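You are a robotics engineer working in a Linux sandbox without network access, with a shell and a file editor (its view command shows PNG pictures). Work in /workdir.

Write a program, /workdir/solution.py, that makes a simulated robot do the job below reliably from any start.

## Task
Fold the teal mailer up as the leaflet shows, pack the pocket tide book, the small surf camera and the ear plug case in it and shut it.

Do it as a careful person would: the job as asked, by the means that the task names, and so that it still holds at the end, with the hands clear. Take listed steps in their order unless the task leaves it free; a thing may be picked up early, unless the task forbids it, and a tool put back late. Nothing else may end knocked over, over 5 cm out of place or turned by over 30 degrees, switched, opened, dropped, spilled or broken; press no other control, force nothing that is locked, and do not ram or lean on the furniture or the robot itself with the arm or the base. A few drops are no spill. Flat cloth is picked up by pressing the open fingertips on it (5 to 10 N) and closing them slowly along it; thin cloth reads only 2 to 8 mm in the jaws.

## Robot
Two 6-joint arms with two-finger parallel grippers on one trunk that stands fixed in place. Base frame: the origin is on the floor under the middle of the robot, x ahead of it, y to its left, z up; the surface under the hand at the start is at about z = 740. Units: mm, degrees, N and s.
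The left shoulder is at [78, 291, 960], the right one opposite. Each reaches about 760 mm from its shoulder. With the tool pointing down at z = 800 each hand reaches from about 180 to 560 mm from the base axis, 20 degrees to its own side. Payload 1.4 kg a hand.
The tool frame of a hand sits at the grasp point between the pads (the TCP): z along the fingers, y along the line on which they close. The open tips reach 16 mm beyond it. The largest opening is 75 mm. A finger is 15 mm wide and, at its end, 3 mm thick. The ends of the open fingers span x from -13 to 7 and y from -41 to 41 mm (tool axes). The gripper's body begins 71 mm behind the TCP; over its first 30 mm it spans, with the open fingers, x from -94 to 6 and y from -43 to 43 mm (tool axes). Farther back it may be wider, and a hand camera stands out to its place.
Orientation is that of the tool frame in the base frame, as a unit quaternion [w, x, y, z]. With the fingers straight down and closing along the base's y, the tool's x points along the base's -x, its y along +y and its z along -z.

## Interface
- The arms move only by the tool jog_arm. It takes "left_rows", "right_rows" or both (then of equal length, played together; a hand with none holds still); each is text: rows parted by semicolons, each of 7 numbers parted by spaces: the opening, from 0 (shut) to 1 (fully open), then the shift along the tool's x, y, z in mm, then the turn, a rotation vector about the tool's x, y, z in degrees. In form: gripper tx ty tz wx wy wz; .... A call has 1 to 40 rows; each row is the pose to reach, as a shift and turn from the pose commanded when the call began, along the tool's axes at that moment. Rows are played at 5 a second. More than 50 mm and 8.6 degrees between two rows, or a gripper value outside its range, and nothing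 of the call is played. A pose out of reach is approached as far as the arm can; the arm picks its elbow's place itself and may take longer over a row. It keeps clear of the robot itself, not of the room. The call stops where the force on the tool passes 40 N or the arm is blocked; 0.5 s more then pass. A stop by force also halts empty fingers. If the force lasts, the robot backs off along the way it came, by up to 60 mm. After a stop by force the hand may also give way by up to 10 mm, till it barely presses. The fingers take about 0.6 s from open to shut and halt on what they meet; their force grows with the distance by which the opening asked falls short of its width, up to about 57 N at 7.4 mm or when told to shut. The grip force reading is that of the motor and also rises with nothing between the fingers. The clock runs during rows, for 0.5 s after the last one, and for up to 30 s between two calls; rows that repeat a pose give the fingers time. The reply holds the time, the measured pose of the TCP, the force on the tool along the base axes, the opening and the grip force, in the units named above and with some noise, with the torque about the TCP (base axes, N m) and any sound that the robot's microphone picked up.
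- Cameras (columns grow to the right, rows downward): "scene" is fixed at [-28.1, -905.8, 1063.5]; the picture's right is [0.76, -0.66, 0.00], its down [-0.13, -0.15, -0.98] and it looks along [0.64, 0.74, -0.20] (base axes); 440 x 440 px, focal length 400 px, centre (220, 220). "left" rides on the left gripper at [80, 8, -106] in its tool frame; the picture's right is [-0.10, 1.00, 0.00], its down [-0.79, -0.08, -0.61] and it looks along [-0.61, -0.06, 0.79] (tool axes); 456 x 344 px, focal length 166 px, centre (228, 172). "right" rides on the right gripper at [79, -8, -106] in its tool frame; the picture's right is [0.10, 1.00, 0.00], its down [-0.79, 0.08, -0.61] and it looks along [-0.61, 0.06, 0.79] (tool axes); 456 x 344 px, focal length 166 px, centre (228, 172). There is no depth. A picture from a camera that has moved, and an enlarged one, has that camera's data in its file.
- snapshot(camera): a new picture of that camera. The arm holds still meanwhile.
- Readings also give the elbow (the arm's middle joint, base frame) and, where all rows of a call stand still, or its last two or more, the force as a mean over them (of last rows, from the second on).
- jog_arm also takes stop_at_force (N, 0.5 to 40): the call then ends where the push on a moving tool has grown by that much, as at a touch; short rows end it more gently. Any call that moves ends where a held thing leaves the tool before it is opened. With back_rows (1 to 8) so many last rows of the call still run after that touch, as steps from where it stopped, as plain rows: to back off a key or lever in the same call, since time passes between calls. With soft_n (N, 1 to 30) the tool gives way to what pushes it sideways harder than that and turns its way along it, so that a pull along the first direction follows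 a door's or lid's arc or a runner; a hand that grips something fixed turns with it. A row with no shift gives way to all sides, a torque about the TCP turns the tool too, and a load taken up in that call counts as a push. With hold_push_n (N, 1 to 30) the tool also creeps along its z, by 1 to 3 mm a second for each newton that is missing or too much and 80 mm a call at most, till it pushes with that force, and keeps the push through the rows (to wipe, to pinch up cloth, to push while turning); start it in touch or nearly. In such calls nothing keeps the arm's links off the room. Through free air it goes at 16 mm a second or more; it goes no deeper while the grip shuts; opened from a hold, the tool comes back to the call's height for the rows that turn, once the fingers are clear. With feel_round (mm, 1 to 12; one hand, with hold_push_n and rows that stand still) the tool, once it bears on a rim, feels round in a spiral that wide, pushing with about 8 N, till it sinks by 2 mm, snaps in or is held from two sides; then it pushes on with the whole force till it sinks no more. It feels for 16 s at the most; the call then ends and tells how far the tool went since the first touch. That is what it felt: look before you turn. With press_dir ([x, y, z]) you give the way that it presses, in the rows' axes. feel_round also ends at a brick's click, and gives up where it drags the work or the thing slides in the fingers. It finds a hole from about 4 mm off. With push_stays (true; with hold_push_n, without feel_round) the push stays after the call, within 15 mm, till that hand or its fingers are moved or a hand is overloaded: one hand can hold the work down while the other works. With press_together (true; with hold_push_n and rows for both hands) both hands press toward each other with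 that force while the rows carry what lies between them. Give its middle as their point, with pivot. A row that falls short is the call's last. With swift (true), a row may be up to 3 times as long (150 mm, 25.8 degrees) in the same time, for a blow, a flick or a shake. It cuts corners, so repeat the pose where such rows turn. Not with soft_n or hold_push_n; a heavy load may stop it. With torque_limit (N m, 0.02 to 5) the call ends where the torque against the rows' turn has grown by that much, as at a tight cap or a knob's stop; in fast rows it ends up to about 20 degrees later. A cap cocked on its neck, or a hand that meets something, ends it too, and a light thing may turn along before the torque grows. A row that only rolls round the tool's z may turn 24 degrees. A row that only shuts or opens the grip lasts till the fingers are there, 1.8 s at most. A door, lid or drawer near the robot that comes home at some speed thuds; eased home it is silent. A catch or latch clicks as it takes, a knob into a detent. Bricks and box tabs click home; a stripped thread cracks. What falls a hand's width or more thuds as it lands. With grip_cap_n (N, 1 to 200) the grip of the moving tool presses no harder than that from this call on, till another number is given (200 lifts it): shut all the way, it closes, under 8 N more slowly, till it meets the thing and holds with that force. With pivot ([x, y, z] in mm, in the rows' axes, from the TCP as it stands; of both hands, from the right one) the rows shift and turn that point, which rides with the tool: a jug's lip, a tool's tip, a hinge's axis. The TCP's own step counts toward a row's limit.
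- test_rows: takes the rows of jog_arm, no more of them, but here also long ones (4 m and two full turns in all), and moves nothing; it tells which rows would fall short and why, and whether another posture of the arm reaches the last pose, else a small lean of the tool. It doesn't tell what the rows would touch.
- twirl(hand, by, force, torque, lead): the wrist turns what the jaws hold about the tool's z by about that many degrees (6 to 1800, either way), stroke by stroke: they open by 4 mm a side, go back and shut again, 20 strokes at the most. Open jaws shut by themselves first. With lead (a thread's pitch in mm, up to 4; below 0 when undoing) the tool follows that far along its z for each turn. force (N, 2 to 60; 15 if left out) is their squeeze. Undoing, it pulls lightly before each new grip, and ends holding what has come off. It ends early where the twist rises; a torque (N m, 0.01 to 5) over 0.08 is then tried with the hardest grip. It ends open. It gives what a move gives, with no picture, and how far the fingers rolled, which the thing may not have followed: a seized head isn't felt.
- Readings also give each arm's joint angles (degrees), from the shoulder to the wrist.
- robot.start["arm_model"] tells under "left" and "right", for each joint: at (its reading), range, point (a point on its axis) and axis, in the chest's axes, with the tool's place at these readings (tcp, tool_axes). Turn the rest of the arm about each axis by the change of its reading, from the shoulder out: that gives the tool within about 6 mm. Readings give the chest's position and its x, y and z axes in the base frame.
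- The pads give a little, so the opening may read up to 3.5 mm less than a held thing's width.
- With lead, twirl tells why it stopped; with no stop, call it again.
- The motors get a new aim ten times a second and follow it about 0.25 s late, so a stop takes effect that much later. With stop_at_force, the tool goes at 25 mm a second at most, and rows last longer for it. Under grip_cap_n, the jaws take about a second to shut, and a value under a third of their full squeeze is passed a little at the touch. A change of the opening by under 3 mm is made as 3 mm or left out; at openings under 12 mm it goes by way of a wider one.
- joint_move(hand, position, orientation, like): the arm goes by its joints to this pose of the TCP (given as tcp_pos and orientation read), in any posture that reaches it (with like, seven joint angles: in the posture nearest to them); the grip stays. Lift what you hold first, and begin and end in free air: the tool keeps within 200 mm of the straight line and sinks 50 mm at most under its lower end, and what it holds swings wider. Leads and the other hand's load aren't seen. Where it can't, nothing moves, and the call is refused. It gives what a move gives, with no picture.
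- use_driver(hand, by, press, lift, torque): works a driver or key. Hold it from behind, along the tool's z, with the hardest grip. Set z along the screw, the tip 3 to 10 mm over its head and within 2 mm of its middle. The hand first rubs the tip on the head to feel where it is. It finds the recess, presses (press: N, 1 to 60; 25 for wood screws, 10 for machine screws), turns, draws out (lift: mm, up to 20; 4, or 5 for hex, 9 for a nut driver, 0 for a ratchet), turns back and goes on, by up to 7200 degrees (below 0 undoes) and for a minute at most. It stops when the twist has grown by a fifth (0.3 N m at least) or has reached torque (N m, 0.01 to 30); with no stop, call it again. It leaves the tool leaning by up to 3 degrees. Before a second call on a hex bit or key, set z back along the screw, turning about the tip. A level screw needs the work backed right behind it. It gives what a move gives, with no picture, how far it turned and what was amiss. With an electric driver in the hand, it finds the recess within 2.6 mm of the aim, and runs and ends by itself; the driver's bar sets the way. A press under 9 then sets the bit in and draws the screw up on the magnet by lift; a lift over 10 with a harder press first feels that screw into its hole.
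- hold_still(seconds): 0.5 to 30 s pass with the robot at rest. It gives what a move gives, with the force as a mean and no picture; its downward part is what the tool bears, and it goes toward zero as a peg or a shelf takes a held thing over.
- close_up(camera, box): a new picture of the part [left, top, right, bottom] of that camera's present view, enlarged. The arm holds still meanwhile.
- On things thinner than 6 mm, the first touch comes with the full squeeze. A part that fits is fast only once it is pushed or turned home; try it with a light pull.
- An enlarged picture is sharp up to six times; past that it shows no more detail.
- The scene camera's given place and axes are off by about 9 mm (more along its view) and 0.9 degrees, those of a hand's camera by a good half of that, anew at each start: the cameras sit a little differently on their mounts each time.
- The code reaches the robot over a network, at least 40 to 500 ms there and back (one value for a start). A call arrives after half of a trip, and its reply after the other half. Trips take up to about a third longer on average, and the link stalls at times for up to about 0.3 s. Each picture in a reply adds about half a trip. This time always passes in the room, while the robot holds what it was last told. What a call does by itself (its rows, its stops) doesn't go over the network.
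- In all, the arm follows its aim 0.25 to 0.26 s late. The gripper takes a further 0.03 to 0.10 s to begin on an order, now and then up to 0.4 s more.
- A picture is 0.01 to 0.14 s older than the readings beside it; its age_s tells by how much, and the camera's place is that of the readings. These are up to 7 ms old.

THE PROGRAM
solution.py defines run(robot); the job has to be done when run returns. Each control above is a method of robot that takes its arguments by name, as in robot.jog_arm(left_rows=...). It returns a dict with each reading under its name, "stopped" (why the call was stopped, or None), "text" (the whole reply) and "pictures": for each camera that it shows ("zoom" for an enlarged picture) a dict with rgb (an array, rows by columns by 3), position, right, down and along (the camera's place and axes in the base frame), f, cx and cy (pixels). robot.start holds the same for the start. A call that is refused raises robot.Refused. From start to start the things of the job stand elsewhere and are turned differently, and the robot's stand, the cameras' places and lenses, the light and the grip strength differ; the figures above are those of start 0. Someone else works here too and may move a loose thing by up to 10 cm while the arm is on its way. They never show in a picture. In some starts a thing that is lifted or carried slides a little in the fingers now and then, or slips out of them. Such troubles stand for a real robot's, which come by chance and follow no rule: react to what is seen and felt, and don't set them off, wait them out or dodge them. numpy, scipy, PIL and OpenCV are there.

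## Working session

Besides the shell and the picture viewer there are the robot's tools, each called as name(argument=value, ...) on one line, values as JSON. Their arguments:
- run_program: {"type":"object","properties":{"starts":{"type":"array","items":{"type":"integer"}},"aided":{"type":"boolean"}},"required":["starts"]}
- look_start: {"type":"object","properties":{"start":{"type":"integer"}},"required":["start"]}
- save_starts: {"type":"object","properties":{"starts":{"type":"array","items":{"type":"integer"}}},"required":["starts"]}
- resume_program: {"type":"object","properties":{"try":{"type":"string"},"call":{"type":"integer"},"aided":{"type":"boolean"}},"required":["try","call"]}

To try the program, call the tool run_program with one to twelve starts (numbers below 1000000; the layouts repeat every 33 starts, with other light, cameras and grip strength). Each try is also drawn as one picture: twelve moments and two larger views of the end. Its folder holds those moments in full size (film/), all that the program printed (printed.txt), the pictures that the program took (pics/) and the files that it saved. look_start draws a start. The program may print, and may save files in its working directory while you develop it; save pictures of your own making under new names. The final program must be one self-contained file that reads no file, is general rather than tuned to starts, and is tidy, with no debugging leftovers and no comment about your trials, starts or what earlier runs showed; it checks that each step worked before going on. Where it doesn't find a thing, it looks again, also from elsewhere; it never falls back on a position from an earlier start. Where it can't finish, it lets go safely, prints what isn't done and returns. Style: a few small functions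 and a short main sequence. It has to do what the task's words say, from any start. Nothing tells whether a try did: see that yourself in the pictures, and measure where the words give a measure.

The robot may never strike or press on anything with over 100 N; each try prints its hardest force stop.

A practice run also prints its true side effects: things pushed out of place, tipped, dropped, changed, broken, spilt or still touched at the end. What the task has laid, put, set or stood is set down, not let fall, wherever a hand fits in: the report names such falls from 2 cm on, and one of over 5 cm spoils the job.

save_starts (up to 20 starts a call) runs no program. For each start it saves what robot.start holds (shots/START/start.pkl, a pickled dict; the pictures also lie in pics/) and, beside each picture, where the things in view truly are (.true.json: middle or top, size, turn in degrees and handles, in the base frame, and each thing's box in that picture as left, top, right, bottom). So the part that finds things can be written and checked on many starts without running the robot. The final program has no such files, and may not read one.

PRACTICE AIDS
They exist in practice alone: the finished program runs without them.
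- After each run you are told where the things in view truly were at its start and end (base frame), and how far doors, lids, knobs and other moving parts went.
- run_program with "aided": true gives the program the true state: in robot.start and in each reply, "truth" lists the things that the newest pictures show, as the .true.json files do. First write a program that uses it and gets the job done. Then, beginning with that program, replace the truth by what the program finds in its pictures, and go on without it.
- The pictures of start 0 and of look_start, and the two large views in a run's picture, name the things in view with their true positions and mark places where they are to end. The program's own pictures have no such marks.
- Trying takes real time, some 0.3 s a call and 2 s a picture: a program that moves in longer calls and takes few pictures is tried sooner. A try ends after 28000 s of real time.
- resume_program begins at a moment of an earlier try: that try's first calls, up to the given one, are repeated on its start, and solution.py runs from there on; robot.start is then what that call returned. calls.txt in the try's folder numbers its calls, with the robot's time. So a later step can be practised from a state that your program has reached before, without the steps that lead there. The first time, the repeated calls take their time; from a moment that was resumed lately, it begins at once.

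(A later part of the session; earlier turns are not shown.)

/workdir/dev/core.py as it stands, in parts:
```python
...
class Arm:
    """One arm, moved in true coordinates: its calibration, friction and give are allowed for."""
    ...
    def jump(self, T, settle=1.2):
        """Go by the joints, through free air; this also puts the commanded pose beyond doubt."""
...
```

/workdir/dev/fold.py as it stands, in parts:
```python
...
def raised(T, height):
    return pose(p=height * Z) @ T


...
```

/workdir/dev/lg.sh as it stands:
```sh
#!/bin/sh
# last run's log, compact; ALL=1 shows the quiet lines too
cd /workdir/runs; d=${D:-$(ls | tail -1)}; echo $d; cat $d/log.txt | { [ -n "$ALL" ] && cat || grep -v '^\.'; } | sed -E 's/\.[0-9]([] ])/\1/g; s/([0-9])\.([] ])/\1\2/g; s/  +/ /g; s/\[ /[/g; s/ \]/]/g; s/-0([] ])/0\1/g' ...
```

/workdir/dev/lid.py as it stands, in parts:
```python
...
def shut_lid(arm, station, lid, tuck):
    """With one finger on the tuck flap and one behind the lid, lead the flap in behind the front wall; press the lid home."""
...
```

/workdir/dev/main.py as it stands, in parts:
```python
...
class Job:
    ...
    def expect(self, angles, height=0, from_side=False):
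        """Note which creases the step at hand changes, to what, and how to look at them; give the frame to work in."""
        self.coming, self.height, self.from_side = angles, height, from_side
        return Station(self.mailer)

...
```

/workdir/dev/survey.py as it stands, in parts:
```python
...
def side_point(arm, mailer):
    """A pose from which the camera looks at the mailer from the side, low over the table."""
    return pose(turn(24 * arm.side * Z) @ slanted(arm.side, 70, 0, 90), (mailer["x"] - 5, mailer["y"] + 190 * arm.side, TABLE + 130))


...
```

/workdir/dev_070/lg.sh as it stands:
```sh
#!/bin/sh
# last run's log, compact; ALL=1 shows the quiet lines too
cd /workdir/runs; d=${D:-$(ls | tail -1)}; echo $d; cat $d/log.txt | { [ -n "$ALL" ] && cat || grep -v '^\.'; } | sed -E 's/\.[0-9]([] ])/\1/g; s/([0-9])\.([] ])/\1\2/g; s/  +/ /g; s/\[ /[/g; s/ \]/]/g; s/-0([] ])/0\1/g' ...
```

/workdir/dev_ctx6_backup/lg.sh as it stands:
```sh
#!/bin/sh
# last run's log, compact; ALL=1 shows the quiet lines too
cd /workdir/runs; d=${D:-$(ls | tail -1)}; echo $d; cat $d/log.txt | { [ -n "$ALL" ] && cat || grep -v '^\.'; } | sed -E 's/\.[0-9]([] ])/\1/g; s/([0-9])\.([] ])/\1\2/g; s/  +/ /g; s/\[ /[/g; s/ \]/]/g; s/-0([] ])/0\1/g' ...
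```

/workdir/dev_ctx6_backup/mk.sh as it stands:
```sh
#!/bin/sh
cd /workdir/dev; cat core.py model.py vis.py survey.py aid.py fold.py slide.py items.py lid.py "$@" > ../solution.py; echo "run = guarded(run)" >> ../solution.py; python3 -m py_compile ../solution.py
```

```bash
cd /workdir/dev; cat fold.py slide.py
```

```text
# ---------------------------------------------------------------- folding

class Station:
    """A frame under the middle of the mailer's floor, with its axes about those of the robot."""

    def __init__(self, mailer):
        self.frame = mailer.frame @ pose(turn(-90 * round(mailer["yaw"] / 90) * Z))

    def hand(self, arm, at, lean=0, pitch=0, roll=0, yaw=0):
        return self.frame @ pose(turn(yaw * Z) @ slanted(arm.side, lean, pitch, roll), at)

    def way(self, direction):
        return self.frame[:3, :3] @ direction

    def shifted(self, by):
        other = copy.copy(self)
        other.frame = self.frame @ pose(p=by)
        return other


def raised(T, height):
    return pose(p=height * Z) @ T


def ray(side, angle):
    """The direction of a flap that lay out to this side and is folded up by the angle."""
    return vec(0, side * np.cos(np.radians(angle)), np.sin(np.radians(angle)))


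def press(arm, T, force, opening=0):
    """Come down on the board or the table, gently, and push on it."""
    arm.move((raised(T, 10), opening), rest=0)
    play({arm: arm.plan([(T, opening, -2 * Z)], 18) + arm.plan([(T, opening, force * Z), (T, opening, force)], 40)})
    note('  touch', arm.name, force[2], '%.1f' % (apply(arm.at, [(x, y * (opening / 2 + 2), 0) for x in (-5, 4.5) for y in (1, -1)])[:, 2].min() - TABLE))


def touch(arm, T, force, opening=0, above=60):
    arm.jump(raised(T, above))
    press(arm, T, force, opening)


def lift(arm, height=70):
    arm.move(raised(arm.aim, 10), raised(arm.aim, height), speed=100, rest=0)


def get_under(arm, station, x, edge, opening=30):
    """Push the outer finger against a flat flap's edge, and twist its corner in under it."""
    arm.bearing, push = vec(0, arm.side * opening / 2, 0), station.way(-7.5 * arm.side * Y)

    def pad(y, z, lean=12, pitch=-4, yaw=-6):
        return station.hand(arm, (x, arm.side * y, z), lean, pitch, 0, arm.side * yaw) @ pose(p=-arm.bearing)

    touch(arm, pad(edge + 9, 1), -5 * Z, opening, 40)
    felt = apply(arm.at, arm.bearing)[2] - TABLE
    arm.move((pad(edge, felt - 4), opening, push - 3 * Z), speed=30)
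    arm.move(*[(pad(edge, felt - 2, *slant), opening, push + 2 * Z) for slant in ((), (22, 27, 0), (45, 28, 15))], speed=55)
    arm.move((pad(edge - 15, felt + 6, 48, 10, 5), opening, Z), speed=60)


def sweep(arm, station, x, crease, path, opening=0, lean=50, speed=80):
    """Take the outer finger's end along (angle, radius, force) about a crease."""
    arm.bearing = vec(0, arm.side * opening / 2, 0)
    arm.move(*[(station.hand(arm, (x, arm.side * crease, BOARD / 2) + radius * ray(arm.side, angle), lean) @ pose(p=-arm.bearing),
                opening, station.way(force * ray(arm.side, angle + 90))) for angle, radius, force in path], speed=speed)


def backed(T, distance):
    return T @ pose(p=-distance * Z)


def hold_floor(arm, station, force=14):
    """Press on the floor between the standing walls."""
    T = station.hand(arm, (-10, arm.side * 12, 4), 16, 25)
    arm.jump(station.hand(arm, (-70, arm.side * 190, 150), 22, 25))
    arm.move((raised(T, 100), 0), (raised(T, 40), 0), speed=160, rest=0)
    press(arm, T, -force * Z)


def break_front(arm, holder, station):
    """Hold the front wall down and lift the rest of the blank, so that the wall then stands off the table."""
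    touch(holder, station.hand(holder, (0, -72, 4), 58), vec(0, 1, -15))
    get_under(arm, station, 0, 279)
    sweep(arm, station, 0, -54, [(a, 313, 1) for a in range(8, 57, 4)], 30, speed=100)
    arm.wait(2)
    sweep(arm, station, 0, -54, [(a, 313, 0) for a in (48, 40, 32, 24)], 30, speed=100)
    lift(holder)
    sweep(arm, station, 0, -54, [(16, 313, 0), (8, 315, 0), (4, 322, 0), (4, 360, 0)], 30)
    lift(arm)
    park(holder)


def fold_back(arm, holder, station, angle):
    """Raise the lid and with it the back wall, and bend that far enough past square that it stays up."""
    touch(holder, station.hand(holder, (0, -25, 4), 58), vec(0, 1, -15))
    if angle < 12:
        get_under(arm, station, 0, 279)
        sweep(arm, station, 0, 54, [(a, 205, 1.5) for a in range(10, 51, 5)], 30)
        sweep(arm, station, 0, 54, [(35, 207, 0), (20, 210, 0), (12, 250, 0)], 30)
    else:
        arm.jump(station.hand(arm, (0, 310, 90), 50))
    sweep(arm, station, 0, 54, [(12, 250, 0), (12, 250, 0), (10, 200, 0)])
    sweep(arm, station, 0, 54, [(a, 200, 1.5) for a in range(20, 81, 10)] + [(80, 150, 2), (80, 100, 3), (85, 55, 4)]
          + [(a, 52, 5) for a in range(95, 166, 10)])
    arm.wait(10)
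    sweep(arm, station, 0, 54, [(a, 52, 0) for a in (150, 120, 90, 60)] + [(45, 150, 0)])
    lift(holder)
    park(arm)


def fold_front(arm, holder, station, depth):
    """Raise the front wall in the same way, while the other hand reaches over the lid to hold the floor."""
    over = [station.hand(holder, (-110, 170, 255), 0, 25), station.hand(holder, (-110, -10, 255), 0, 25),
            station.hand(holder, (-90, -10, 120), 0, 22), station.hand(holder, (-45, 9, 64), 0, 22)]
    holder.jump(over[0])
    holder.move((over[1], 0), *over[2:], speed=160)
    press(holder, station.hand(holder, (-45, 15, 4), 3, 22), vec(0, -2.5, -13))
    arm.jump(station.hand(arm, (30, -170, 70), 50))
    sweep(arm, station, 30, 54, [(6, 100, 0), (5, 80, 0)])
    sweep(arm, station, 30, 54, [(7, 60, 0), (12, 52, 1)], speed=30)
    sweep(arm, station, 30, 54, [(a, 50, 4) for a in range(20, 101, 10)])
    sweep(arm, station, 30, 54, [(a, a / 5 + 30, 5) for a in (110, 120, 130, 140)], 0, 60, 35)
    down = station.way(vec(0, 2, -6))
    arm.move((arm.aim, 0, down))        # from here on the push itself holds the mailer down
    holder.move(raised(holder.aim, 10), *over[:1:-1], speed=80)
    arm.move((pose(p=station.way(vec(0, 7, -depth))) @ arm.aim, 0, down), speed=20)
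    arm.wait(10)
    sweep(arm, station, 30, 54, [(a, 56, 0) for a in (140, 120, 90, 60)] + [(45, 120, 0)], 0, 60)
    park(arm)
    holder.move(*over[1::-1], speed=160)


def set_mailer(arm, mailer, goal):
    """Take the front wall between the jaws, set it upright and bring the mailer to the goal."""
    held = pose(turn((90 - 90 * arm.side) * Z) @ slanted(arm.side, 0, 10), (-25 * arm.side, -55, 38))
    grip = mailer.frame @ held
    arm.jump(raised(grip, 215) @ pose(turn(-12 * Y)))
    arm.move((raised(grip, 60), 50), speed=160, rest=0)
    arm.move((grip, 50), speed=80)
    arm.move((grip, 0), rest=3)
    arm.move(*[between(mailer.frame, goal, share) @ held for share in np.linspace(0, 1, 10)], rest=3)
    arm.move((arm.at, 30), rest=2)
    arm.move(raised(arm.aim, 70), pose(slanted(arm.side, 20, 20), apply(goal, (-150 * arm.side, -90, 170))), rest=0)


def fold_ear(arm, station, end, peak):
    """Push an ear of the front (end -1) or back (end 1) wall in, far enough past square that it stays."""
    def at(angle, force):
        c, s = np.cos(np.radians(angle)), np.sin(np.radians(angle))
        along, push = vec(-end * s, arm.side * c, 0), vec(-end * c, -arm.side * s, 0)
        late = np.clip((angle - 95) / 60, 0, 1)
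        slant = (60 - 10 * late, 10, 0, 45 * late * arm.side) if end > 0 else (60, np.clip(angle / 6, 0, 14))
        return station.hand(arm, vec(end * 54, arm.side * 87.4, np.interp(angle, (0, 90, 150), (21, 30, 24))) + 36 * along - 5 * push, *slant), 0, station.way(force * push)

    arm.bearing = np.zeros(3)
    start = station.hand(arm, (end * 54 + (42 if end > 0 else -30), arm.side * 128, 24), 60)
    arm.jump(raised(backed(start, 70), 30))
    arm.move((backed(start, 50), 0), start, rest=0)
    arm.move(*[at(angle, 1.5) for angle in range(-10, 91, 20)], speed=80)
    arm.move(*[at(angle, 2) for angle in np.linspace(100, peak, 6)], speed=80)
    arm.wait(8)
    arm.move(*[at(angle, 0) for angle in (140, 115, 90, 65)], backed(at(65, 0)[0], 60), speed=110, rest=0)


def release_floor(arm, station):
    lift(arm, 100)
    arm.move(station.hand(arm, (-70, arm.side * 190, 150), 22, 25), speed=200, rest=0)


def erect(arm, station, end):
    """Push the front (end -1) or back (end 1) wall upright from outside."""
    def at(x):
        return station.hand(arm, (end * x, arm.side * 72, 45), 60, -6 if end > 0 else 18)

    start = at(115 if end > 0 else 88)
    arm.jump(raised(backed(start, 90), 20))
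    arm.move((backed(start, 70), 0), start, rest=0)
    arm.move((at(56), 0, station.way(-1.5 * end * X)), speed=50, rest=15)
    arm.move(start, backed(start, 90), rest=0)


def raise_side(arm, station):
    """Fold an outer side wall up against the ears."""
    get_under(arm, station, 0, 222.5)
    sweep(arm, station, 0, 90.7, [(a, 118, 1.5) for a in range(15, 91, 5)], 30, 54)
    sweep(arm, station, 0, 90.7, [(a, 120, 0) for a in (70, 50, 35)] + [(25, 130, 0), (20, 175, 0)], 30, 54, 120)


def roll_wall(arm, station):
    """Push a raised side wall upright and fold its inner half over till it points into the box."""
    side = arm.side

    def pushing(centre, radius, angle, force, lean, pitch=25, opening=0, x=-8):
        at = vec(x, side * centre[0], centre[1]) + radius * ray(side, angle)
        T = station.hand(arm, at, lean, pitch) @ pose(p=side * opening / 2 * Y)
        return T, opening, station.way(force * ray(side, angle + 90))

    arm.bearing = np.zeros(3)
    arm.jump(pushing((90.7, 1.4), 190, 25, 0, 50, 10)[0])
    arm.move(pushing((90.7, 1.4), 170, 18, 0, 50, 8), pushing((90.7, 1.4), 110, 20, 0, 50, 8), rest=0)
    arm.move(*[pushing((90.7, 1.4), 110, a, 1.5, 50, min(a / 2.5, 25)) for a in range(30, 91, 10)], speed=80)
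    arm.bearing = vec(0, side * 15, 0)
    arm.move(*[pushing((90.7, 64.5), 46, a, 2.5, 50 - (a - 90) / 3, 25 + (a - 90) / 3, min(a - 80, 66), -8 + 0.6 * (a - 90))
               for a in range(100, 151, 10)], speed=60)
    arm.move(*[pushing((88, 66), 44, a, 3, 22, 45, 66, 28) for a in range(160, 181, 10)], speed=60)


def lock_wall(arm, station):
    """Close the jaws round a side wall, and press on its top with the palm till the tabs click into the floor."""
    def jaws(inner, opening, z, force, lean=0):
        T = station.hand(arm, (30, arm.side * inner, z), lean, 45) @ pose(p=arm.side * opening / 2 * Y)
        return T, opening, -force * Z

    arm.move(jaws(44, 62, 60, 3, 10), jaws(45, 54, 52, 3), speed=40)
    arm.move(jaws(47, 50, 40, 3), jaws(54, 42, 32, 3), speed=30)
    arm.move(jaws(63, 32, 28, 2), jaws(72, 21, 26, 1), speed=20)
    arm.bearing, pushed = vec(4, 0, -80), station.shifted(6 * X)
    for tries in range(4):
        if tries:       # an ear is in the way where its wall leans out
            arm.move(jaws(72, 21, 24, 1), speed=20, rest=3, grip_cap_n=200)
            for end in ((-1, 1), (1, -1))[tries % 2]:
                erect(arm.other, pushed, end)
        heard = arm.move(jaws(87.4, 0, 22, 0), speed=20, rest=5, grip_cap_n=200)["text"]
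        heard += arm.move(jaws(87.4, 0, 22, 0), rest=2, grip_cap_n=7)["text"]
        heard += arm.move(jaws(87.4, 0, 15, 8), jaws(87.4, 0, 14, 23), speed=18, rest=4, may_stop=True)["text"]
        arm.move(jaws(87.4, 0, 16, 2), speed=40)
        if "click" in heard:
            arm.move((arm.at, 30), rest=3, grip_cap_n=200)
            arm.bearing = np.zeros(3)
            lift(arm, 80)
            return True
# ---------------------------------------------------------------- sliding the flat blank

# pairs of opposite inner corners, each with its way out, and the sense of turning that the pair drives best
NOTCHES = [((136, -56), (1, -1), (-136, 56), (-1, 1), 1), ((136, 56), (1, 1), (-136, -56), (-1, -1), -1),
           ((78, 218), (1, 0.4), (-136, -56), (-1, -1), -1), ((-78, 218), (-1, 0.4), (136, -56), (1, -1), 1)]


def upright(arm, point):
    """The most upright pose in which the fingers' ends reach a point, if possible with a well bent elbow, or None."""
    away = np.degrees(np.arctan2(point[1] - 300 * arm.side, point[0] - 60))
    for elbow, pitch in [(55, pitch) for pitch in sorted(range(-20, 31, 2), key=abs)] + [(45, 32), (45, 36), (36, 40)]:
        T = pose(turn(0.7 * away * Z) @ slanted(arm.side, 0, pitch), point)
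        if arm.reaches(T, elbow) and arm.reaches(raised(T, 45)):
            return T


def squeezing(arms, place, corners, edge, gap=5):
    """Both hands' poses in two opposite corners of the blank, if they can be there."""
    poses = [upright(arm, apply(on_table(*place), (*(corner + gap * vec(*out)), 1.5))) for arm, (corner, out) in zip(arms, corners)]
    if poses[0] is None or poses[1] is None or min(T[0, 3] for T in poses) < edge + 15:
        return None
    apart = poses[0][:3, 3] - poses[1][:3, 3]
    return poses if apart[1] > 0.3 * abs(apart[0]) else None


def room(place):
    """How far the flat blank stays from the robot's axis."""
    return np.linalg.norm(apply(on_table(*place), RIM)[:, :2], axis=1).min()


def stroke(arms, start, goal, edge):
    """The pair of corners and the blank's places with which it gets nearest to the goal in one go."""
    best = (0, None, None)
    change = vec(goal[0] - start[0], goal[1] - start[1], wrap(goal[2] - start[2]))
    for a, a_out, b, b_out, sense in NOTCHES:
        most = 180 if sense * change[2] > 0 else 50
        for corners in (((a, a_out), (b, b_out)), ((b, b_out), (a, a_out))):
            if squeezing(arms, start, corners, edge, 13) is None:
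                continue
            places = [start]
            for part in (change * (1, 1, 0), np.clip(change[2], -most, most) * Z):
                count = int(np.linalg.norm(part * (1, 1, 2.5)) / 12) + 1
                for _ in range(count):
                    place = places[-1] + part / count
                    if squeezing(arms, place, corners, edge) is None or room(place) < min(room(start), 112):
                        break
                    places.append(place)
            gain = np.linalg.norm((places[-1] - start) * (1, 1, 2.5))
            if gain > best[0] + 10:
                best = (gain, corners, places)
    return best[1:]


def slide(arms, corners, places, edge):
    """Cage the blank between two fingertips in its corners and take it along."""
    for arm, T in zip(arms, squeezing(arms, places[0], corners, edge, 13)):
        touch(arm, T, -3 * Z, above=45)
    rows = {arm: [] for arm in arms}
    for index, place in enumerate(places[:1] + places[1:]):
        poses = squeezing(arms, place, corners, edge)
        for arm, T, other in zip(arms, poses, poses[::-1]):
            drag = 2 * unit(T[:3, 3] - arm.aim[:3, 3] + 1e-3 * X) * (1, 1, 0)
            rows[arm] += arm.plan([(T, 0, drag + unit(other[:3, 3] - T[:3, 3]) - 3 * Z)], 55 if index else 30)
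        count = max(len(part) for part in rows.values())
        rows = {arm: part + part[-1:] * (count - len(part)) for arm, part in rows.items()}
    play(rows, rest=2)
    away = squeezing(arms, places[-1], corners, edge - 20, 13) or poses
    play({arm: arm.plan([raised(T, 3)], 40) + arm.plan([raised(T, 45)], 100) for arm, T in zip(arms, away)})
```

```bash
cd /workdir/dev; cat items.py lid.py aid.py; cat mk.sh ov.py
```

```text
# ---------------------------------------------------------------- the things to pack

SIZES = {"book": (80, 52, 16), "case": (46, 46, 18), "camera": (58, 40, 24)}
# width in the jaws, the hand's pitch and lean, and where it goes down in the mailer and is slid to
PACKING = {"book": (52, 32, 10, (2, -34), (5, -40)),
           "case": (46, 42, 0, (18, 30), (30, 30)),
           "camera": (58, 19, -5, (-22, 28), (-18, 28))}


def has_colour(name, rgb, wood):
    """Which pixels have a thing's colour, judged beside that of the table."""
    red, green, blue = np.moveaxis(np.nan_to_num(rgb / wood, nan=1), -1, 0)
    if name == "book":
        return (green < 0.62 * red) & (red > 0.25)
    if name == "case":
        return (blue < 0.55 * green) & (green > 0.7 * red) & (red > 0.3)
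    return (red < 0.33) & (green < 0.42) & (green < 2 * red + 0.06)


def spot(name, views, edge, wood):
    """Roughly where a thing lies, or None."""
    step = 3
    colour = table_map(views, lambda rgb: has_colour(name, rgb, wood) * 1.0, TABLE + 12, step)
    bare = table_map(views, lambda rgb: (is_wood(rgb, wood) | (tealness(rgb) > 0.1)) * 1.0, TABLE, step)
    radius = np.hypot(*np.mgrid[-24:25, -24:25]) * step
    disc, ring = [cv2.filter2D(layer, -1, (mask / mask.sum()).astype(np.float32))
                  for layer, mask in ((colour, radius < 22), (bare, (radius > 52) & (radius < 70)))]
    x, y = np.meshgrid(100 + step * np.arange(len(disc)), step * np.arange(disc.shape[1]) - 700, indexing="ij")
    score = disc * np.clip((ring - 0.45) / 0.2, 0, 1) * (x > edge) * (y > -620) * (np.hypot(x - 60, np.abs(y) - 300) < 720)
    note('  spot', name, '%.2f' % score.max())
    return vec(x.flat[score.argmax()], y.flat[score.argmax()]) if score.max() > 0.1 else None


def locate(name, view, near, wood, floor=TABLE):
    """A thing's place (x, y, yaw) by the outline of its colour near a point, or None."""
    length, width, height = SIZES[name]
    mask = cv2.morphologyEx(has_colour(name, view.rgb, wood).astype(np.uint8), cv2.MORPH_OPEN, np.ones((2, 2)))
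    count, labels, stats, middles = cv2.connectedComponentsWithStats(cv2.morphologyEx(mask, cv2.MORPH_CLOSE, np.ones((9, 9))))
    fits = []
    for index in np.argsort(-stats[1:, 4])[:4] + 1:
        middle = view.on_plane(middles[index], floor + height)
        if np.linalg.norm(middle[:2] - near[:2]) > 130:
            continue
        around = np.radians(np.arange(0, 360, 12))
        ways = np.c_[np.cos(around), np.sin(around)]
        shape = ways * 23 if name == "case" else vec(*box(-length / 2, length / 2, -width / 2, width / 2))
        corners = [(*corner, z) for corner in shape for z in (floor - TABLE, floor - TABLE + height)]
        found = (np.argwhere(labels == index)[:, ::-1] @ ways.T).max(0) + 0.5
        scale = np.linalg.norm(view.at[:3, 3] - middle) / view.f
        for yaw in (0, 45, 90, 135):
            fit = least_squares(lambda place: ((view.pixels(apply(on_table(*place), corners)) @ ways.T).max(0) - found) * scale,
                                (*middle[:2], yaw), loss="soft_l1", max_nfev=25)
            fits.append((np.abs(fit.fun).mean(), *fit.x))
    note("  located", name, vec(*min(fits)) if fits else None)
    return vec(*min(fits)[1:]) if fits and min(fits)[0] < 4 else None


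def gripping(arm, point, yaw, pitch, lean=0):
    """The pose with the pads' middle a little above a point."""
    return pose(turn(yaw * Z) @ slanted(arm.side, lean, pitch), point + 9 * Z) @ pose(p=(1, 0, 5))


def grasp(arm, name, place, packing=False):
    """A pose from which the jaws close on a thing, and the thing's width in them; for packing, as it must be held then."""
    x, y, yaw = place
    away = np.degrees(np.arctan2(y - 300 * arm.side, x - 60))
    holds = {"book": [(yaw + by, 52) for by in (0, 180)], "case": [(away + by, 46) for by in (0, 45, -45, 90, -90)],
             "camera": [(yaw + by, 58 if by % 180 else 40) for by in ((90, 270) if packing else (0, 90, 180, 270))]}[name]
    holds.sort(key=lambda hold: abs(wrap(hold[0] - away)))
    for skew, lean in [(0, 0)] + ([] if packing else [(skew, lean) for skew in (0, 12, -12, 24, -24) for lean in (0, 8, -8)]):
        for pitch in [PACKING[name][1]] if packing else (0, 10, -10, 20, -20, 30, 38, 45):
            for yaw, width in holds:
                T = gripping(arm, vec(x, y, TABLE + abs(lean) / 3), yaw + skew, pitch, lean)
                if arm.reaches(T) and arm.reaches(raised(T, 35)):
                    return T, width
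    return None, 0


def hover(arm, T):
    """Look at a pose from a little way back along the fingers."""
    arm.jump(backed(T, 75))
    return look(arm, (114, 20, 342, 192))


def take(arm, name, T, width):
    arm.move((backed(T, 20), 75), speed=80, rest=0)
    arm.move(T, (T, 0), speed=40, rest=4)
    if abs(arm.width - width) > 7:
        raise Trouble(f"the {name} was not between the jaws")
    arm.taken_at = T
    arm.move(raised(T, 10), speed=40, rest=0)


def set_down(arm, T):
    arm.move(raised(T, 5), speed=60, rest=0)
    arm.move(T, speed=18)
    arm.taken_at = None
    arm.move((T, 75), rest=3)
    lift(arm)


def put_back(arm):
    arm.move(raised(arm.at, TABLE + 100 - arm.at[2, 3]), raised(arm.taken_at, 80), speed=80)
    set_down(arm, arm.taken_at)


def lies_in(name, arm, station, wood):
    """Look down into the mailer; tell whether a thing's colour shows there."""
    length, width, height = SIZES[name]
    arm.jump(station.hand(arm, (-60, arm.side * 20, 215), 0, 10, 60), 0.5)
    arm.move((station.hand(arm, (-10, -arm.side * 22, 150), 0, 8, 90), 0), rest=5)
    view = look(arm, UPPER)
    arm.move(station.hand(arm, (-70, arm.side * 20, 215), 0, 10, 60), rest=0)
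    inside = np.stack(np.meshgrid(range(-46, 47, 2), range(-76, 77, 2), [BOARD + height]), -1)[:, :, 0]
    share = 4 * has_colour(name, view.colours(view.pixels(apply(station.frame, inside))), wood).sum() / (length * width)
    note('  share', name, *['%.2f' % (4 * has_colour(n, view.colours(view.pixels(apply(station.frame, inside))), wood).sum() / (SIZES[n][0] * SIZES[n][1])) for n in SIZES], 'v%d' % view.n)
    return share > 0.35


def stow(arm, station, name):
    """Carry the held thing into the mailer and set it down at its place."""
    width, pitch, lean, first, last = PACKING[name]

    def at(place, z):
        return station.frame @ gripping(arm, vec(*place, BOARD + z + width / 2 * np.sin(np.radians(abs(lean)))), 0, pitch, arm.side * lean)

    arm.move(raised(arm.aim, 22), speed=60, rest=0)
    arm.move(at((-40, arm.side * 190), 30), at((-30, arm.side * 170), 80), at(first, 80), speed=150)
    arm.move(at(first, 8), speed=60, rest=0)
    arm.move(at(last, 6), at(last, 0), speed=18)
    arm.taken_at = None
    arm.move((at(last, 0), width + 8), rest=3)
    arm.move(at(last, 30), speed=50, rest=0)
    arm.move(at(first, 85), at((-50, arm.side * 170), 110), speed=150, rest=0)


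# ---------------------------------------------------------------- the lid

HINGE = vec(54.8, 0, 64.4)      # of the lid, in a station's frame


def forward_by(angle):
    """The direction of a flap that stood upright and is folded toward the front by the angle."""
    return turn(-angle * Y) @ Z


def hold_wall(arm, station, force=12):
    """Grip the side wall near its front end and press the mailer down by it."""
    T = station.hand(arm, (-28, arm.side * 87.4, 39), 0, 53)
    arm.jump(raised(T, 70))
    arm.move((raised(T, 45), 34), rest=0)
    arm.move((T, 34), (T, 0), speed=60, rest=3)
    arm.move((T, 0, -force * Z), speed=30)


def release_wall(arm):
    arm.move(raised(arm.aim, 0), speed=40, rest=0)
    arm.move((arm.aim, 34), rest=2)
    lift(arm)


def fold_tuck(arm, station, peak):
    """Take the tuck flap from the side and turn it as far as the wrist rolls; the outer finger then bends it on."""
    def at(angle, opening=0, gap=0, force=0 * Z, out=0):
        crease = station.frame @ pose(turn(-angle * Y), HINGE + 104.7 * Z)
        behind = turn(max(angle - 106, 0) * Y)
        place = vec(0, arm.side * (52 + out), 42 + max(angle - 106, 0) / 8) - gap / 2 * behind @ X
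        return crease @ pose(behind @ slanted(arm.side, 91, 0, 90), place), opening + gap, station.way(force)

    arm.jump(at(0, out=130)[0])
    arm.move(at(0, 40, out=110), at(0, 40), rest=0)
    arm.move(at(0), rest=3)
    arm.move(*[at(angle, force=1.5 * X) for angle in np.linspace(10, 106, 9)], speed=100)
    arm.follow(*[at(angle, 0, 22, 3 * forward_by(205)) for angle in np.linspace(110, peak, 4)], limit=2)
    arm.wait(8)
    arm.move(at(125, 0, 22), at(106, 0, 22), at(90, 30), at(78, 36), at(78, 36, out=110), speed=100, rest=0)


def fold_wing(arm, station, peak):
    def at(angle, force):
        c, s = np.cos(np.radians(angle)), np.sin(np.radians(angle))
        along, push = vec(-s, arm.side * c, 0), vec(-c, -arm.side * s, 0)
        late = np.clip((angle - 85) / 60, 0, 1)
        slant = (62 - 4 * late, 4 + 6 * late, 0, 45 * late * arm.side)
        root = vec(HINGE[0] - 1.5 * force * c, arm.side * 79.6, 106)
        return station.hand(arm, root + 40 * along - 5 * push, *slant), 0, station.way(force * push)

    start = station.hand(arm, (HINGE[0] + 30, arm.side * 120, 106), 62, 4)
    arm.jump(raised(backed(start, 70), 10))
    arm.move((backed(start, 50), 0), start, at(-5, 0), rest=0)
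    arm.follow(*[at(angle, 2.5) for angle in np.linspace(10, peak, 8)], speed=80)
    arm.wait(8)
    arm.move(*[at(angle, 0) for angle in (140, 115, 90, 65)], backed(at(65, 0)[0], 60), speed=110, rest=0)


def shut_lid(arm, station, lid, tuck):
    """With one finger on the tuck flap and one behind the lid, lead the flap in behind the front wall; press the lid home."""
    def jaws(front, opening, pitch, force):
        R = turn(-pitch * Y) @ slanted(arm.side, 20, 0, 90)
        return station.frame @ pose(R, front + opening / 2 * forward_by(pitch - 90)), opening, station.way(force)

    def wedging(lid, tuck, pitch, clear, force):
        front = HINGE + 104.7 * forward_by(lid) + 43 * forward_by(lid + tuck) + 2 * forward_by(lid + tuck - 90)
        out = forward_by(lid - 90)
        return jaws(front, min((clear + 1.5 - (front - HINGE) @ out) / (forward_by(pitch - 90) @ out), 72), pitch, force)

    def pressing(lid, opening, pitch, push):
        rear = HINGE + 72 * forward_by(lid) + 2 * forward_by(lid - 90)
        return jaws(rear - opening * forward_by(pitch - 90), opening, pitch, push * forward_by(lid + 90))

    first, opening, _ = wedging(lid, tuck - 15, lid + 8, 20, 0 * Z) if lid < 60 else pressing(55, 72, 20, 0)
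    arm.jump(raised(first, 30))
    arm.move((raised(first, 25), opening), first, rest=0)
    if lid < 60:
        lid *= 0.7
        arm.move(*[wedging(lid, angle, lid + pitch, clear, force * forward_by(lid + 195)) for angle, pitch, clear, force in (
            (85, 4, 12, 1), (98, 0, 6, 2), (110, -4, 2, 2.5), (121, -8, 0, 3))], speed=50)
        for angle in np.linspace(lid + 10, 66, 5):
            arm.move(wedging(angle, 120, angle - 17, 0, 1.5 * forward_by(angle + 90) - 1.8 * forward_by(angle)), speed=50)
        arm.move(pressing(67, 52, 25, 2.5), speed=40, rest=0)
    arm.move(*[pressing(angle, 72, 20, push) for angle, push in ((68, 2.5), (80, 4), (90, 5), (90, 9))], speed=40)
    arm.wait(4)
    lift(arm)
import builtins, pickle
np.set_printoptions(precision=1, suppress=True, linewidth=200)
_LOG = open('log.txt', 'w')
_LAST = {'calls': 0}
def note(*a, **k):
    builtins.print(*a, **k, file=_LOG); _LOG.flush()
def truth(r):
    t = r.get('truth', [])
    t = t['things'] if isinstance(t, dict) else t
    _LAST.setdefault('things', {}).update({x['name']: x for x in t})
    return {x['name'].replace('teal mailer ', '').replace('teal ', ''): x for x in t}
NAMES = {'front wall': 'front', 'back wall': 'back', 'lid': 'lid', 'tuck flap': 'tuck'}
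for _w, _s in (('right', 1), ('left', -1)):
    for _a, _b in (('front ear', 'front ear'), ('back ear', 'back ear'), ('lid wing', 'wing'), ('outer wall', 'outer'), ('wall top', 'top'), ('inner wall', 'inner')):
        NAMES[_w + ' ' + _a] = (_b, _s)
def short(n): return n[:2] if isinstance(n, str) else ('R' if n[1] > 0 else 'L') + ''.join(w[0] for w in n[0].split())
def true_state(r):
    T = truth(r); s = _LAST.setdefault('state', {}); s.update({NAMES[n]: t['now'] for n, t in T.items() if n in NAMES})
    if 'mailer' in T: s.update(x=T['mailer']['centre'][0], y=T['mailer']['centre'][1], yaw=T['mailer']['yaw'])
    return s
def watch(reply, arms):
    _LAST['reply'] = reply; _LAST['t'] = reply['time_s']
    if not _LAST.get('on'): return
    s = _LAST.get('dot', '') + 't%.0f' % reply['time_s']
    for a in arms:
        s += ' %s%s e%s F%s w%.0f' % (a.name[0], a.at[:3, 3].round(1), (a.at - a.aim)[:3, 3].round(1), np.round(reply[a.name + '_wrist_force']), a.width) + ('(%.1f g%.0f)' % (a.width, reply[a.name + '_gripper_force']) if 4 < a.width < 12 else '')
    if len(arms) == 1 and np.linalg.norm(arms[0].other.force) > 5: s += ' H%s' % np.round(reply[arms[0].other.name + '_wrist_force'])
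    T = truth(reply)
    if 'mailer' in T:
        m = T['mailer']; now = vec(*m['centre'][:2], m['yaw'], m['tilt'])
        if np.abs(now - _LAST.get('m', 0)).max() > 1.5: _LAST['m'] = now; s += ' M(%.0f %.0f %.0f t%d)' % tuple(now)
    seen = _LAST.setdefault('seen', {})
    for n in NAMES:
        if n in T and abs(T[n]['now'] - seen.get(n, 0)) > 1.5:
            seen[n] = T[n]['now']; s += ' %s%.0f' % (short(NAMES[n]), seen[n])
    for l in reply['text'].split('\n'):
        if not l.startswith(('left_', 'right_', 'time', 'chest', 'truth', 'stops so far')) and 'joints allow' not in l and l.strip(): s += ' |' + l[:400]
    note(s)
def refresh(robot):
    r = _LAST['reply'] = robot.snapshot(camera='scene'); _LAST['on'] = True
    return r
def save_state(arms, mailer):
    pickle.dump(([(a.errors, a.lens) for a in arms], mailer.state), open('state.pkl', 'wb'))

def boot(robot, path):
    arms = both_arms(robot)
    cal, state = pickle.load(open(path, 'rb'))[:2]
    for a, (e, l) in zip(arms, cal):
        a.errors, a.lens = e, l; a.aim = a.at
    _LAST['on'] = True
    return arms, Mailer(0, 0, 0).but(state)


def gauge(robot, mailer):
    t = true_state(refresh(robot))
    return mailer.frame @ inv(on_table(t['x'], t['y'], t['yaw']))
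def aided(G, robot=None):
    t = true_state(refresh(robot) if robot else _LAST['reply'])
    M = G @ on_table(t['x'], t['y'], t['yaw'])
    return Mailer(0, 0, 0).but({**t, 'x': M[0, 3], 'y': M[1, 3], 'yaw': yaw_of(M)})
def boot18(robot):
    arms, m0 = boot(robot, '/workdir/runs/014_start18/state.pkl')
    G = m0.frame @ inv(on_table(433, 79, 175))
    return arms, G, aided(G, robot)
ITEM_NAMES = {'book': 'pocket tide book', 'camera': 'small surf camera', 'case': 'ear plug case'}
def true_item(G, robot, name):
    truth(refresh(robot)); t = _LAST['things'][ITEM_NAMES[name]]
    M = G @ on_table(*t['centre'][:2], t['yaw'])
    return vec(M[0, 3], M[1, 3], yaw_of(M))


def guarded(f):
    def run(robot):
        try: f(robot)
        except Exception as e:
            import traceback
            note(traceback.format_exc()[-700:]); builtins.print('ERR', repr(e)[:200])
        pickle.dump(list(_LAST.get('things', {}).values()), open('things.pkl', 'wb'))
    return run


def quiet(f, *a, **k):
    before = dict(_LAST.get('seen', {})); note('.>', f.__name__); _LAST['dot'] = '.'
    try: return f(*a, **k)
    finally:
        _LAST['dot'] = ''
        note(f.__name__, 't%.0f' % _LAST['reply']['time_s'], _LAST.get('m'), ' '.join('%s%.0f' % (short(NAMES[n]), v) for n, v in _LAST.get('seen', {}).items() if abs(v - before.get(n, 0)) > 1.5))
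def aim_camera(arm, eye, target, up=Z):
    along = unit(target - eye); right = unit(np.cross(along, up)) ; right = -right
    return pose(np.array([right, np.cross(along, right), along]).T, eye) @ inv(arm.lens)
def zoom(arm, point, half=40):
    v = look(arm); u = v.pixels(point)
    arm.robot.close_up(camera=arm.name, box=[int(u[0] - half), int(u[1] - half * .75), int(u[0] + half), int(u[1] + half * .75)])
def angles(robot, *names, tag='', cams=('scene',)):
    s = {}
    for cam in cams:
        T = truth(robot.snapshot(camera=cam)); s.update({short(NAMES[n]): T[n]['now'] for n in NAMES if n in T})
    note(tag, ' '.join('%s%.1f' % (n, v) for n, v in s.items() if n in names))



CONFIG = dict(truth=False, resume=None, until=None)
_VIEWS = []
def keep(view, reply):
    _LAST['reply'] = reply; true_state(reply)
    view.n = len(_VIEWS); cv2.imwrite('v%03d.png' % view.n, (np.nan_to_num(view.rgb)[..., ::-1].clip(1, 255) * ~np.isnan(view.rgb)).astype(np.uint8))
    _VIEWS.append(dict(at=view.at, f=view.f, centre=view.centre, arm=view.arm.name, q=view.q))
def true_mailer():
    t = _LAST['state']; M = _LAST['G'] @ on_table(t['x'], t['y'], t['yaw'])
    return Mailer(0, 0, 0).but({**t, 'x': M[0, 3], 'y': M[1, 3], 'yaw': yaw_of(M)})
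def record(**k):
    _LAST.setdefault('records', []).append(k); pickle.dump((_VIEWS, _LAST['records']), open('data.pkl', 'wb'))
def surveyed(job):
    t = _LAST.get('state')
    if t and 'x' in t: _LAST['G'] = job.mailer.frame @ inv(on_table(t['x'], t['y'], t['yaw']))
    _LAST['on'] = True; _LAST['dot'] = '.'
    note('edge', job.edge, 'wood', job.wood, 'spots', *[None if p is None else p - (apply(_LAST['G'], _LAST['things'][ITEM_NAMES[n]]['centre'])[:2] if 'G' in _LAST and ITEM_NAMES[n] in _LAST['things'] else 0) for n, p in job.places.items()])
def compare(job, views, fit):
    guess, creases = job.mailer.but(job.coming), list(job.coming)
    t = true_mailer() if 'G' in _LAST else None
    record(kind='mailer', views=[v.n for v in views], told=[v.arm.camera(v.q) for v in views], guess=guess.state, before=job.mailer.state, coming=job.coming, creases=creases, fit=fit.state, true=t and t.state)
    if t is None:
        note(' see (%.0f %.0f %.0f)' % (fit['x'], fit['y'], fit['yaw']), *['%s%.0f' % (short(n), fit[n]) for n in creases]); return fit
    note(' see (%.0f %.0f %.0f) err(%.0f %.0f %.0f)' % (t['x'], t['y'], t['yaw'], fit['x'] - t['x'], fit['y'] - t['y'], wrap(fit['yaw'] - t['yaw'])), *['%s%.0f/%.0f' % (short(n), t[n], fit[n]) for n in creases])
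    return t if CONFIG['truth'] else fit
def item_truth(job, name, place):
    t = _LAST['things'].get(ITEM_NAMES[name])
    if not t or 'G' not in _LAST: return
    p = apply(_LAST['G'], t['centre']); yaw = t['yaw'] + yaw_of(_LAST['G'])
    if place is None: return note('  in box', apply(inv(Station(true_mailer()).frame), p), t['yaw'], t['tilt'])
    record(kind='item', name=name, views=[len(_VIEWS) - 1], true=vec(*p[:2], yaw), fit=place, wood=job.wood)
    note('  err', place[:2] - p[:2], '%.0f' % (wrap(2 * (place[2] - yaw)) / 2))
def staged(job, steps):
    """skips to a saved stage on resume, saves the state before each stage, ends early"""
    start = 0
    if CONFIG['resume']:
        d, start = CONFIG['resume']; st = pickle.load(open('/workdir/runs/%s/stage%02d.pkl' % (d, start), 'rb'))
        start += int(d[:3]) < 81 and start > 5
        for a, c in zip(job.arms, st['cal']): a.errors, a.lens, a.stated = c; a.aim = a.at
        job.mailer, job.edge, job.wood, job.places = Mailer(0, 0, 0).but(st['mailer']), st['edge'], st['wood'], st['places']
        _LAST.update(st['last']); _LAST['reply'] = job.robot.start
    for k, step in enumerate(steps):
        if k < start: continue
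        if CONFIG['until'] and step[0].startswith(CONFIG['until']): return
        if k:
            pickle.dump(dict(cal=[(a.errors, a.lens, a.stated) for a in job.arms], mailer=job.mailer.state, edge=job.edge, wood=job.wood, places=job.places,
                             last={n: v for n, v in _LAST.items() if n not in ('reply', 'records')}), open('stage%02d.pkl' % k, 'wb'))
            note('.stage', k, _LAST['reply'].get('time_s', _LAST['t'] + 0.35))
        yield step
#!/bin/sh
# mk.sh "python statements that set CONFIG" [extra file]
cd /workdir/dev; cat core.py model.py vis.py survey.py aid.py fold.py slide.py items.py lid.py main.py $2 > ../solution.py; printf '%s\nrun = guarded(run)\n' "CONFIG.update($1)" >> ../solution.py; python3 -m py_compile ../solution.py
"""offline views from a run"""
from off import *
import off, pickle, json, glob, os
def keep(*a): pass
off.keep=keep
def rundir(n): return sorted(glob.glob('/workdir/runs/%03d_*'%int(n)))[0] if str(n).isdigit() else '/workdir/runs/'+n
class Run:
    def __init__(s,n):
        s.d=rundir(n); s.meta,s.records=pickle.load(open(s.d+'/data.pkl','rb'))
        s.arms=fake()
        if os.path.exists(s.d+'/stage01.pkl'):
            st=pickle.load(open(s.d+'/stage01.pkl','rb')); s.st=st
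            for a,c in zip(s.arms,st['cal']): a.errors,a.lens=np.r_[c[0],0,0,0][:18],c[1]
    def view(s,k):
        m=s.meta[k]; rgb=cv2.imread(s.d+'/v%03d.png'%k)[...,::-1].astype(np.float32); rgb[rgb.max(2)==0]=np.nan
        v=View(dict(rgb=rgb,f=m['f'],cx=m['centre'][0]+.5,cy=m['centre'][1]+.5),m['at']); v.q=m['q']; v.arm=s.arms[m['arm']=='right']; v.n=k
        return v
def M(state): return Mailer(0,0,0).but(state)
def overlay(v,m,span=3,k=2):
    im=cv2.resize(np.nan_to_num(v.rgb,nan=255).astype(np.uint8),None,fx=k,fy=k); f,p,_,ev=trace(v,m,span)
    for q in v.pixels(rim(m,f)): cv2.circle(im,tuple(np.round((np.clip(q,-9,9999)+.5)*k).astype(int).tolist()),0,(255,255,255))
    for q,w in zip(p,ev):
        if abs(w)>.2: cv2.circle(im,tuple(np.round((q+.5)*k).astype(int).tolist()),1,(255,255,0) if w>0 else (255,0,0))
    return im
def tile(ims,cols,path='/workdir/v/a.png',w=None):
    if w: ims=[cv2.resize(i,(w,i.shape[0]*w//i.shape[1]),interpolation=cv2.INTER_AREA) for i in ims]
    h=max(i.shape[0] for i in ims); W=max(i.shape[1] for i in ims)
    ims=[np.pad(i,((0,h-i.shape[0]),(0,W-i.shape[1]),(0,0))) for i in ims]; ims+=[0*ims[0]]*(-len(ims)%cols)
    cv2.imwrite(path,np.vstack([np.hstack(ims[i:i+cols]) for i in range(0,len(ims),cols)])[...,::-1])
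```

```bash
cd /workdir/dev; cat st.sh rs.sh sm.py; ./st.sh 092_start49 21 30 | cut -c1-230; echo; ./st.sh 092_start52 21 22 | cut -c1-230
```

```text
#!/bin/sh
# st.sh RUNDIR stage [n] -> log lines of a stage
D=$1 ALL=1 W=${W:-170} ./lg.sh 100000 | awk -v s=$2 '/^.stage/{on=($2==s)} on' | head -${3:-40} | tail -${4:-1000}
#!/bin/sh
# rs.sh RUN -> stage numbers with their call numbers
d=$(ls -d /workdir/runs/$(printf %03d $1)_* | head -1); [ -n "$2" ] && d=$(ls -d /workdir/runs/$(printf %03d $1)_start$2)
python3 - $d <<'P'
import sys,re
d=sys.argv[1]; calls=[(int(l.split()[0]),float(l.split()[1])) for l in open(d+'/calls.txt') if l[0].isdigit()]
out=[]
for l in open(d+'/log.txt'):
    if l.startswith('.stage'):
        k,t=l.split()[1:]; out.append('%s:%d'%(k,min(calls,key=lambda c:abs(c[1]-float(t)))[0]))
print(d.split('/')[-1],*out)
P
"""sm.py first [last]: what went wrong in these runs"""
import sys,re,glob
a=int(sys.argv[1]); b=int(sys.argv[2]) if len(sys.argv)>2 else 999
for d in sorted(glob.glob('/workdir/runs/*')):
    n=int(d.split('/')[-1][:3])
    if not a<=n<=b: continue
    try: L=[l.rstrip() for l in open(d+'/log.txt') if not l.startswith('.')]
    except OSError: continue
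    out=[];touch=[];last='';box=[];see='';ok='';prev=''
    for l in L:
        l=re.sub(r'\s+',' ',re.sub(r'\.\d*(?=[\] ]|$)','',l) if not l.startswith('  touch') else l).replace('[ ','[').replace(' ]',']').strip()
        if l.startswith('touch'):
            if l.split()[2] in ('-3.0','-5.0'): touch.append((l.split()[1][0],float(l.split()[3])))
        elif l.startswith('see'):
            see=l; m=re.search(r'err\((\S+) (\S+) (\S+)\)',l)
            bad=[p for p in re.findall(r'([A-Za-z]+)(-?\d+)/(-?\d+)',l) if abs(int(p[1])-int(p[2]))>7 and not (p[0][1:]=='o' and int(p[1])==0)]
            if m and (max(abs(int(m[1])),abs(int(m[2])))>5 or bad): out.append('  ?'+l+' after '+ok[:25])
        elif l.startswith('err'):
            v=list(map(int,re.findall(r'-?\d+',l)))
            if max(map(abs,v[:2]))>9: out.append('  ?item '+l+' after '+ok[:25])
        elif l.startswith('in box'): box.append(l[7:])
        elif l.startswith('OK'): ok=l[3:]
        elif l.startswith('AGAIN'): (out.append('  '+l+' | '+see) if not prev.startswith('TROUBLE') else 0)
        elif l.startswith(('TROUBLE','NOTE')): out.append('  '+l.replace(', approached as far as the arm can','').replace('the force on the tool passed its limit at','')[:135])
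        elif l.startswith('edge'): last=l
        elif 'Error' in l: out.append('  '+l[:150])
        prev=l
    tz=' '.join('%s%.0f..%.0f'%(s,min(v),max(v)) for s in 'lr' for v in [[z for a_,z in touch if a_==s]] if v)
    print(d.split('/')[-1],'->',ok,'|',tz,'|',' ; '.join(box)); print(*out,sep='\n') if out else None
.stage 21 1768.8
.t1776 l[482 90 969] e[0 -1 4] F[-5 3 -3] w0
.t1777 l[481 91 933] e[-1 0 0] F[7 -3 2] w59
.t1779 l[472 91 880] e[0 0 -5] F[-7 0 0] w40 li3 tu129
.t1781 l[459 90 879] e[0 -1 0] F[8 -2 3] w40 M(437 82 -92 t0) ba91 li8
.t1782 l[446 91 871] e[3 0 2] F[4 -1 3] w40 M(434 83 -92 t0) li16 tu131
.t1784 l[436 90 862] e[8 -1 6] F[6 -4 3] w40 li24 tu134
.t1786 l[425 90 848] e[7 -2 10] F[4 -2 2] w40 li37
.t1788 l[416 90 826] e[4 -1 6] F[0 0 4] w40 li54
.t1790 l[425 89 843] e[23 -3 19] F[-1 3 5] w51 li33 tu120
.t1793 l[412 89 814] e[27 -3 20] F[-1 2 13] w72 M(432 82 -91 t0) li49 tu98
.t1798 l[412 89 814] e[27 -3 20] F[0 2 14] w72
.t1800 l[412 88 828] e[26 -4 -35] F[0 1 0] w71 r[272 -382 974] e[2 -2 0] F[0 0 1] w34 M(417 81 -91 t0) li32 tu82 |stopped in row 4 (left hand): the held thing left the to
.t1802 l[381 94 863] e[-4 1 0] F[0 0 -3] w71 r[272 -381 974] e[2 -1 0] F[1 -1 0] w34 M(390 85 -90 t0) li26
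.t1805 l[380 127 1008] e[-1 -1 0] F[-3 2 -2] w71 li20 tu74
.t1808 l[431 282 947] e[0 0 -3] F[2 2 0] w71
.t1811 l[431 282 866] e[0 0 -3] F[-1 1 1] w71
.t1812 l[430 281 950] e[-1 0 0] F[-1 -2 -3] w71
.t1815 l[269 379 970] e[0 0 -4] F[0 0 -2] w71
.t1819 r[379 57 1015] e[-1 2 7] F[-1 -1 0] w34
.t1822 r[434 -97 947] e[2 0 -2] F[2 1 0] w34
.t1825 r[429 -98 867] e[-1 0 -2] F[0 -1 1] w34
.t1827 r[431 -96 951] e[0 1 1] F[0 0 -3] w34
.t1830 r[269 -378 970] e[0 1 -4] F[0 0 -2] w34
 see (386 98 -89) err(-1 -2 1) li20/22 tu74/72
AGAIN shutting the lid
.t1839 l[382 95 957] e[-1 0 2] F[0 0 1] w71
.t1841 l[382 95 922] e[-1 0 -3] F[-1 0 2] w57
.t1843 l[403 99 874] e[2 3 -4] F[-6 3 1] w40 M(412 85 -91 t0) li32 tu108
.t1845 l[387 97 864] e[-2 1 -3] F[3 -1 2] w40 M(410 85 -91 t0) li43 tu98

.stage 21 1654.7
.t1662 l[487 91 963] e[-2 0 4] F[-4 1 -2] w0
.t1663 l[489 89 929] e[0 0 0] F[7 -3 2] w62
.t1666 l[479 91 896] e[0 0 10] F[-2 0 7] w40 li3 tu115
.t1668 l[458 90 886] e[-9 -1 7] F[5 0 5] w40 ba91 li12
.t1670 l[441 90 874] e[-8 0 5] F[3 -1 7] w40 li25
.t1672 l[429 90 857] e[-5 0 2] F[1 -1 2] w42 M(443 99 -90 t0) li42 tu111
.t1674 l[423 89 838] e[-1 -2 0] F[2 -2 2] w42 li54 tu115
.t1675 l[419 89 819] e[0 -2 0] F[2 0 3] w42 M(446 99 -90 t0) li67
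.t1678 l[409 92 822] e[0 0 0] F[-3 3 3] w52 M(444 100 -90 t0) li69 tu104
.t1680 l[391 95 792] e[-1 3 -1] F[-2 1 13] w72 M(438 103 -91 t0) li92 tu89
.t1685 l[391 95 792] e[-1 3 -1] F[-2 1 14] w72
.t1687 l[394 92 864] e[1 0 0] F[0 0 -3] w72
.t1691 l[386 126 1008] e[-2 -2 0] F[-4 2 -2] w72
.t1694 l[441 283 947] e[3 1 -2] F[2 2 0] w72
.t1696 l[437 281 867] e[-1 0 -2] F[0 0 0] w72
.t1698 l[438 281 948] e[0 0 -1] F[0 0 -2] w72
.t1701 l[270 380 970] e[0 0 -4] F[0 0 -2] w72
.t1704 r[386 58 1014] e[-2 4 6] F[-3 -3 -2] w34
.t1708 r[439 -96 946] e[1 1 -3] F[3 1 1] w34
.t1711 r[436 -99 865] e[-1 0 -4] F[0 -1 1] w34
.t1713 r[438 -98 950] e[0 0 0] F[2 0 -1] w34
```

View /workdir/start0/pics/000_scene.png

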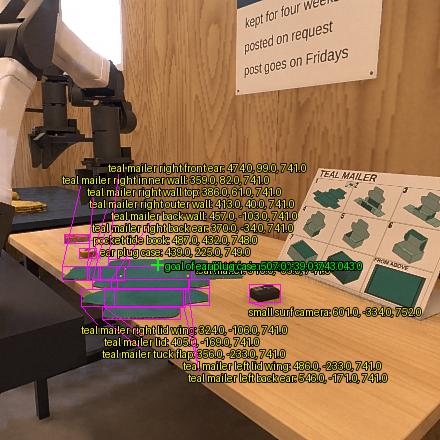

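```bash
cd /workdir/dev
cat > e33.py <<'E'
_FILM = []
def filming(job):
    right = job.arms[1]
    right.jump(raised(side_point(right, job.mailer), 80), 0.5); right.move(raised(side_point(right, job.mailer), -20), rest=5)
    plain = Arm.move
    def move(arm, *a, **k):
        r = plain(arm, *a, **k)
        if arm is not right and len(_FILM) < 16:
            z = job.robot.close_up(camera='right', box=[124, 0, 332, 172])['pictures']['zoom']
            _FILM.append(cv2.resize(np.asarray(z['rgb']), (416, 344), interpolation=cv2.INTER_AREA))
            ims = _FILM + [0 * _FILM[0]] * (-len(_FILM) % 4)
            cv2.imwrite('film.png', np.vstack([np.hstack(ims[i:i + 4]) for i in range(0, len(ims), 4)])[..., ::-1])
        return r
    Arm.move = move
def shut(job):
    filming(job)
    shut_lid(job.arms[0], job.expect({"lid": 90, "tuck": 90}, from_side=True), job.mailer["lid"], job.mailer["tuck"])
    return True
E
./rs.sh 92 49; ./rs.sh 92 38; ./rs.sh 92 33; ./mk.sh 'resume=("092_start49",21)' e33.py
```

```text
092_start49 1:102 2:102 3:118 4:134 5:191 6:220 7:253 8:311 9:329 10:473 11:526 12:554 13:584 14:618 15:670 16:699 17:728 18:795 19:826 20:892 21:927
092_start38 1:102 2:118 3:134 4:150 5:205 6:234 7:267 8:296 9:314 10:369 11:475 12:503 13:533 14:567 15:601 16:630 17:719 18:779 19:835 20:868 21:903
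092_start33 1:102 2:118 3:194 4:210 5:288 6:317 7:350 8:408 9:426 10:481 11:534 12:562 13:592 14:712 15:776 16:823 17:852 18:912 19:974 20:1007 21:1042
```

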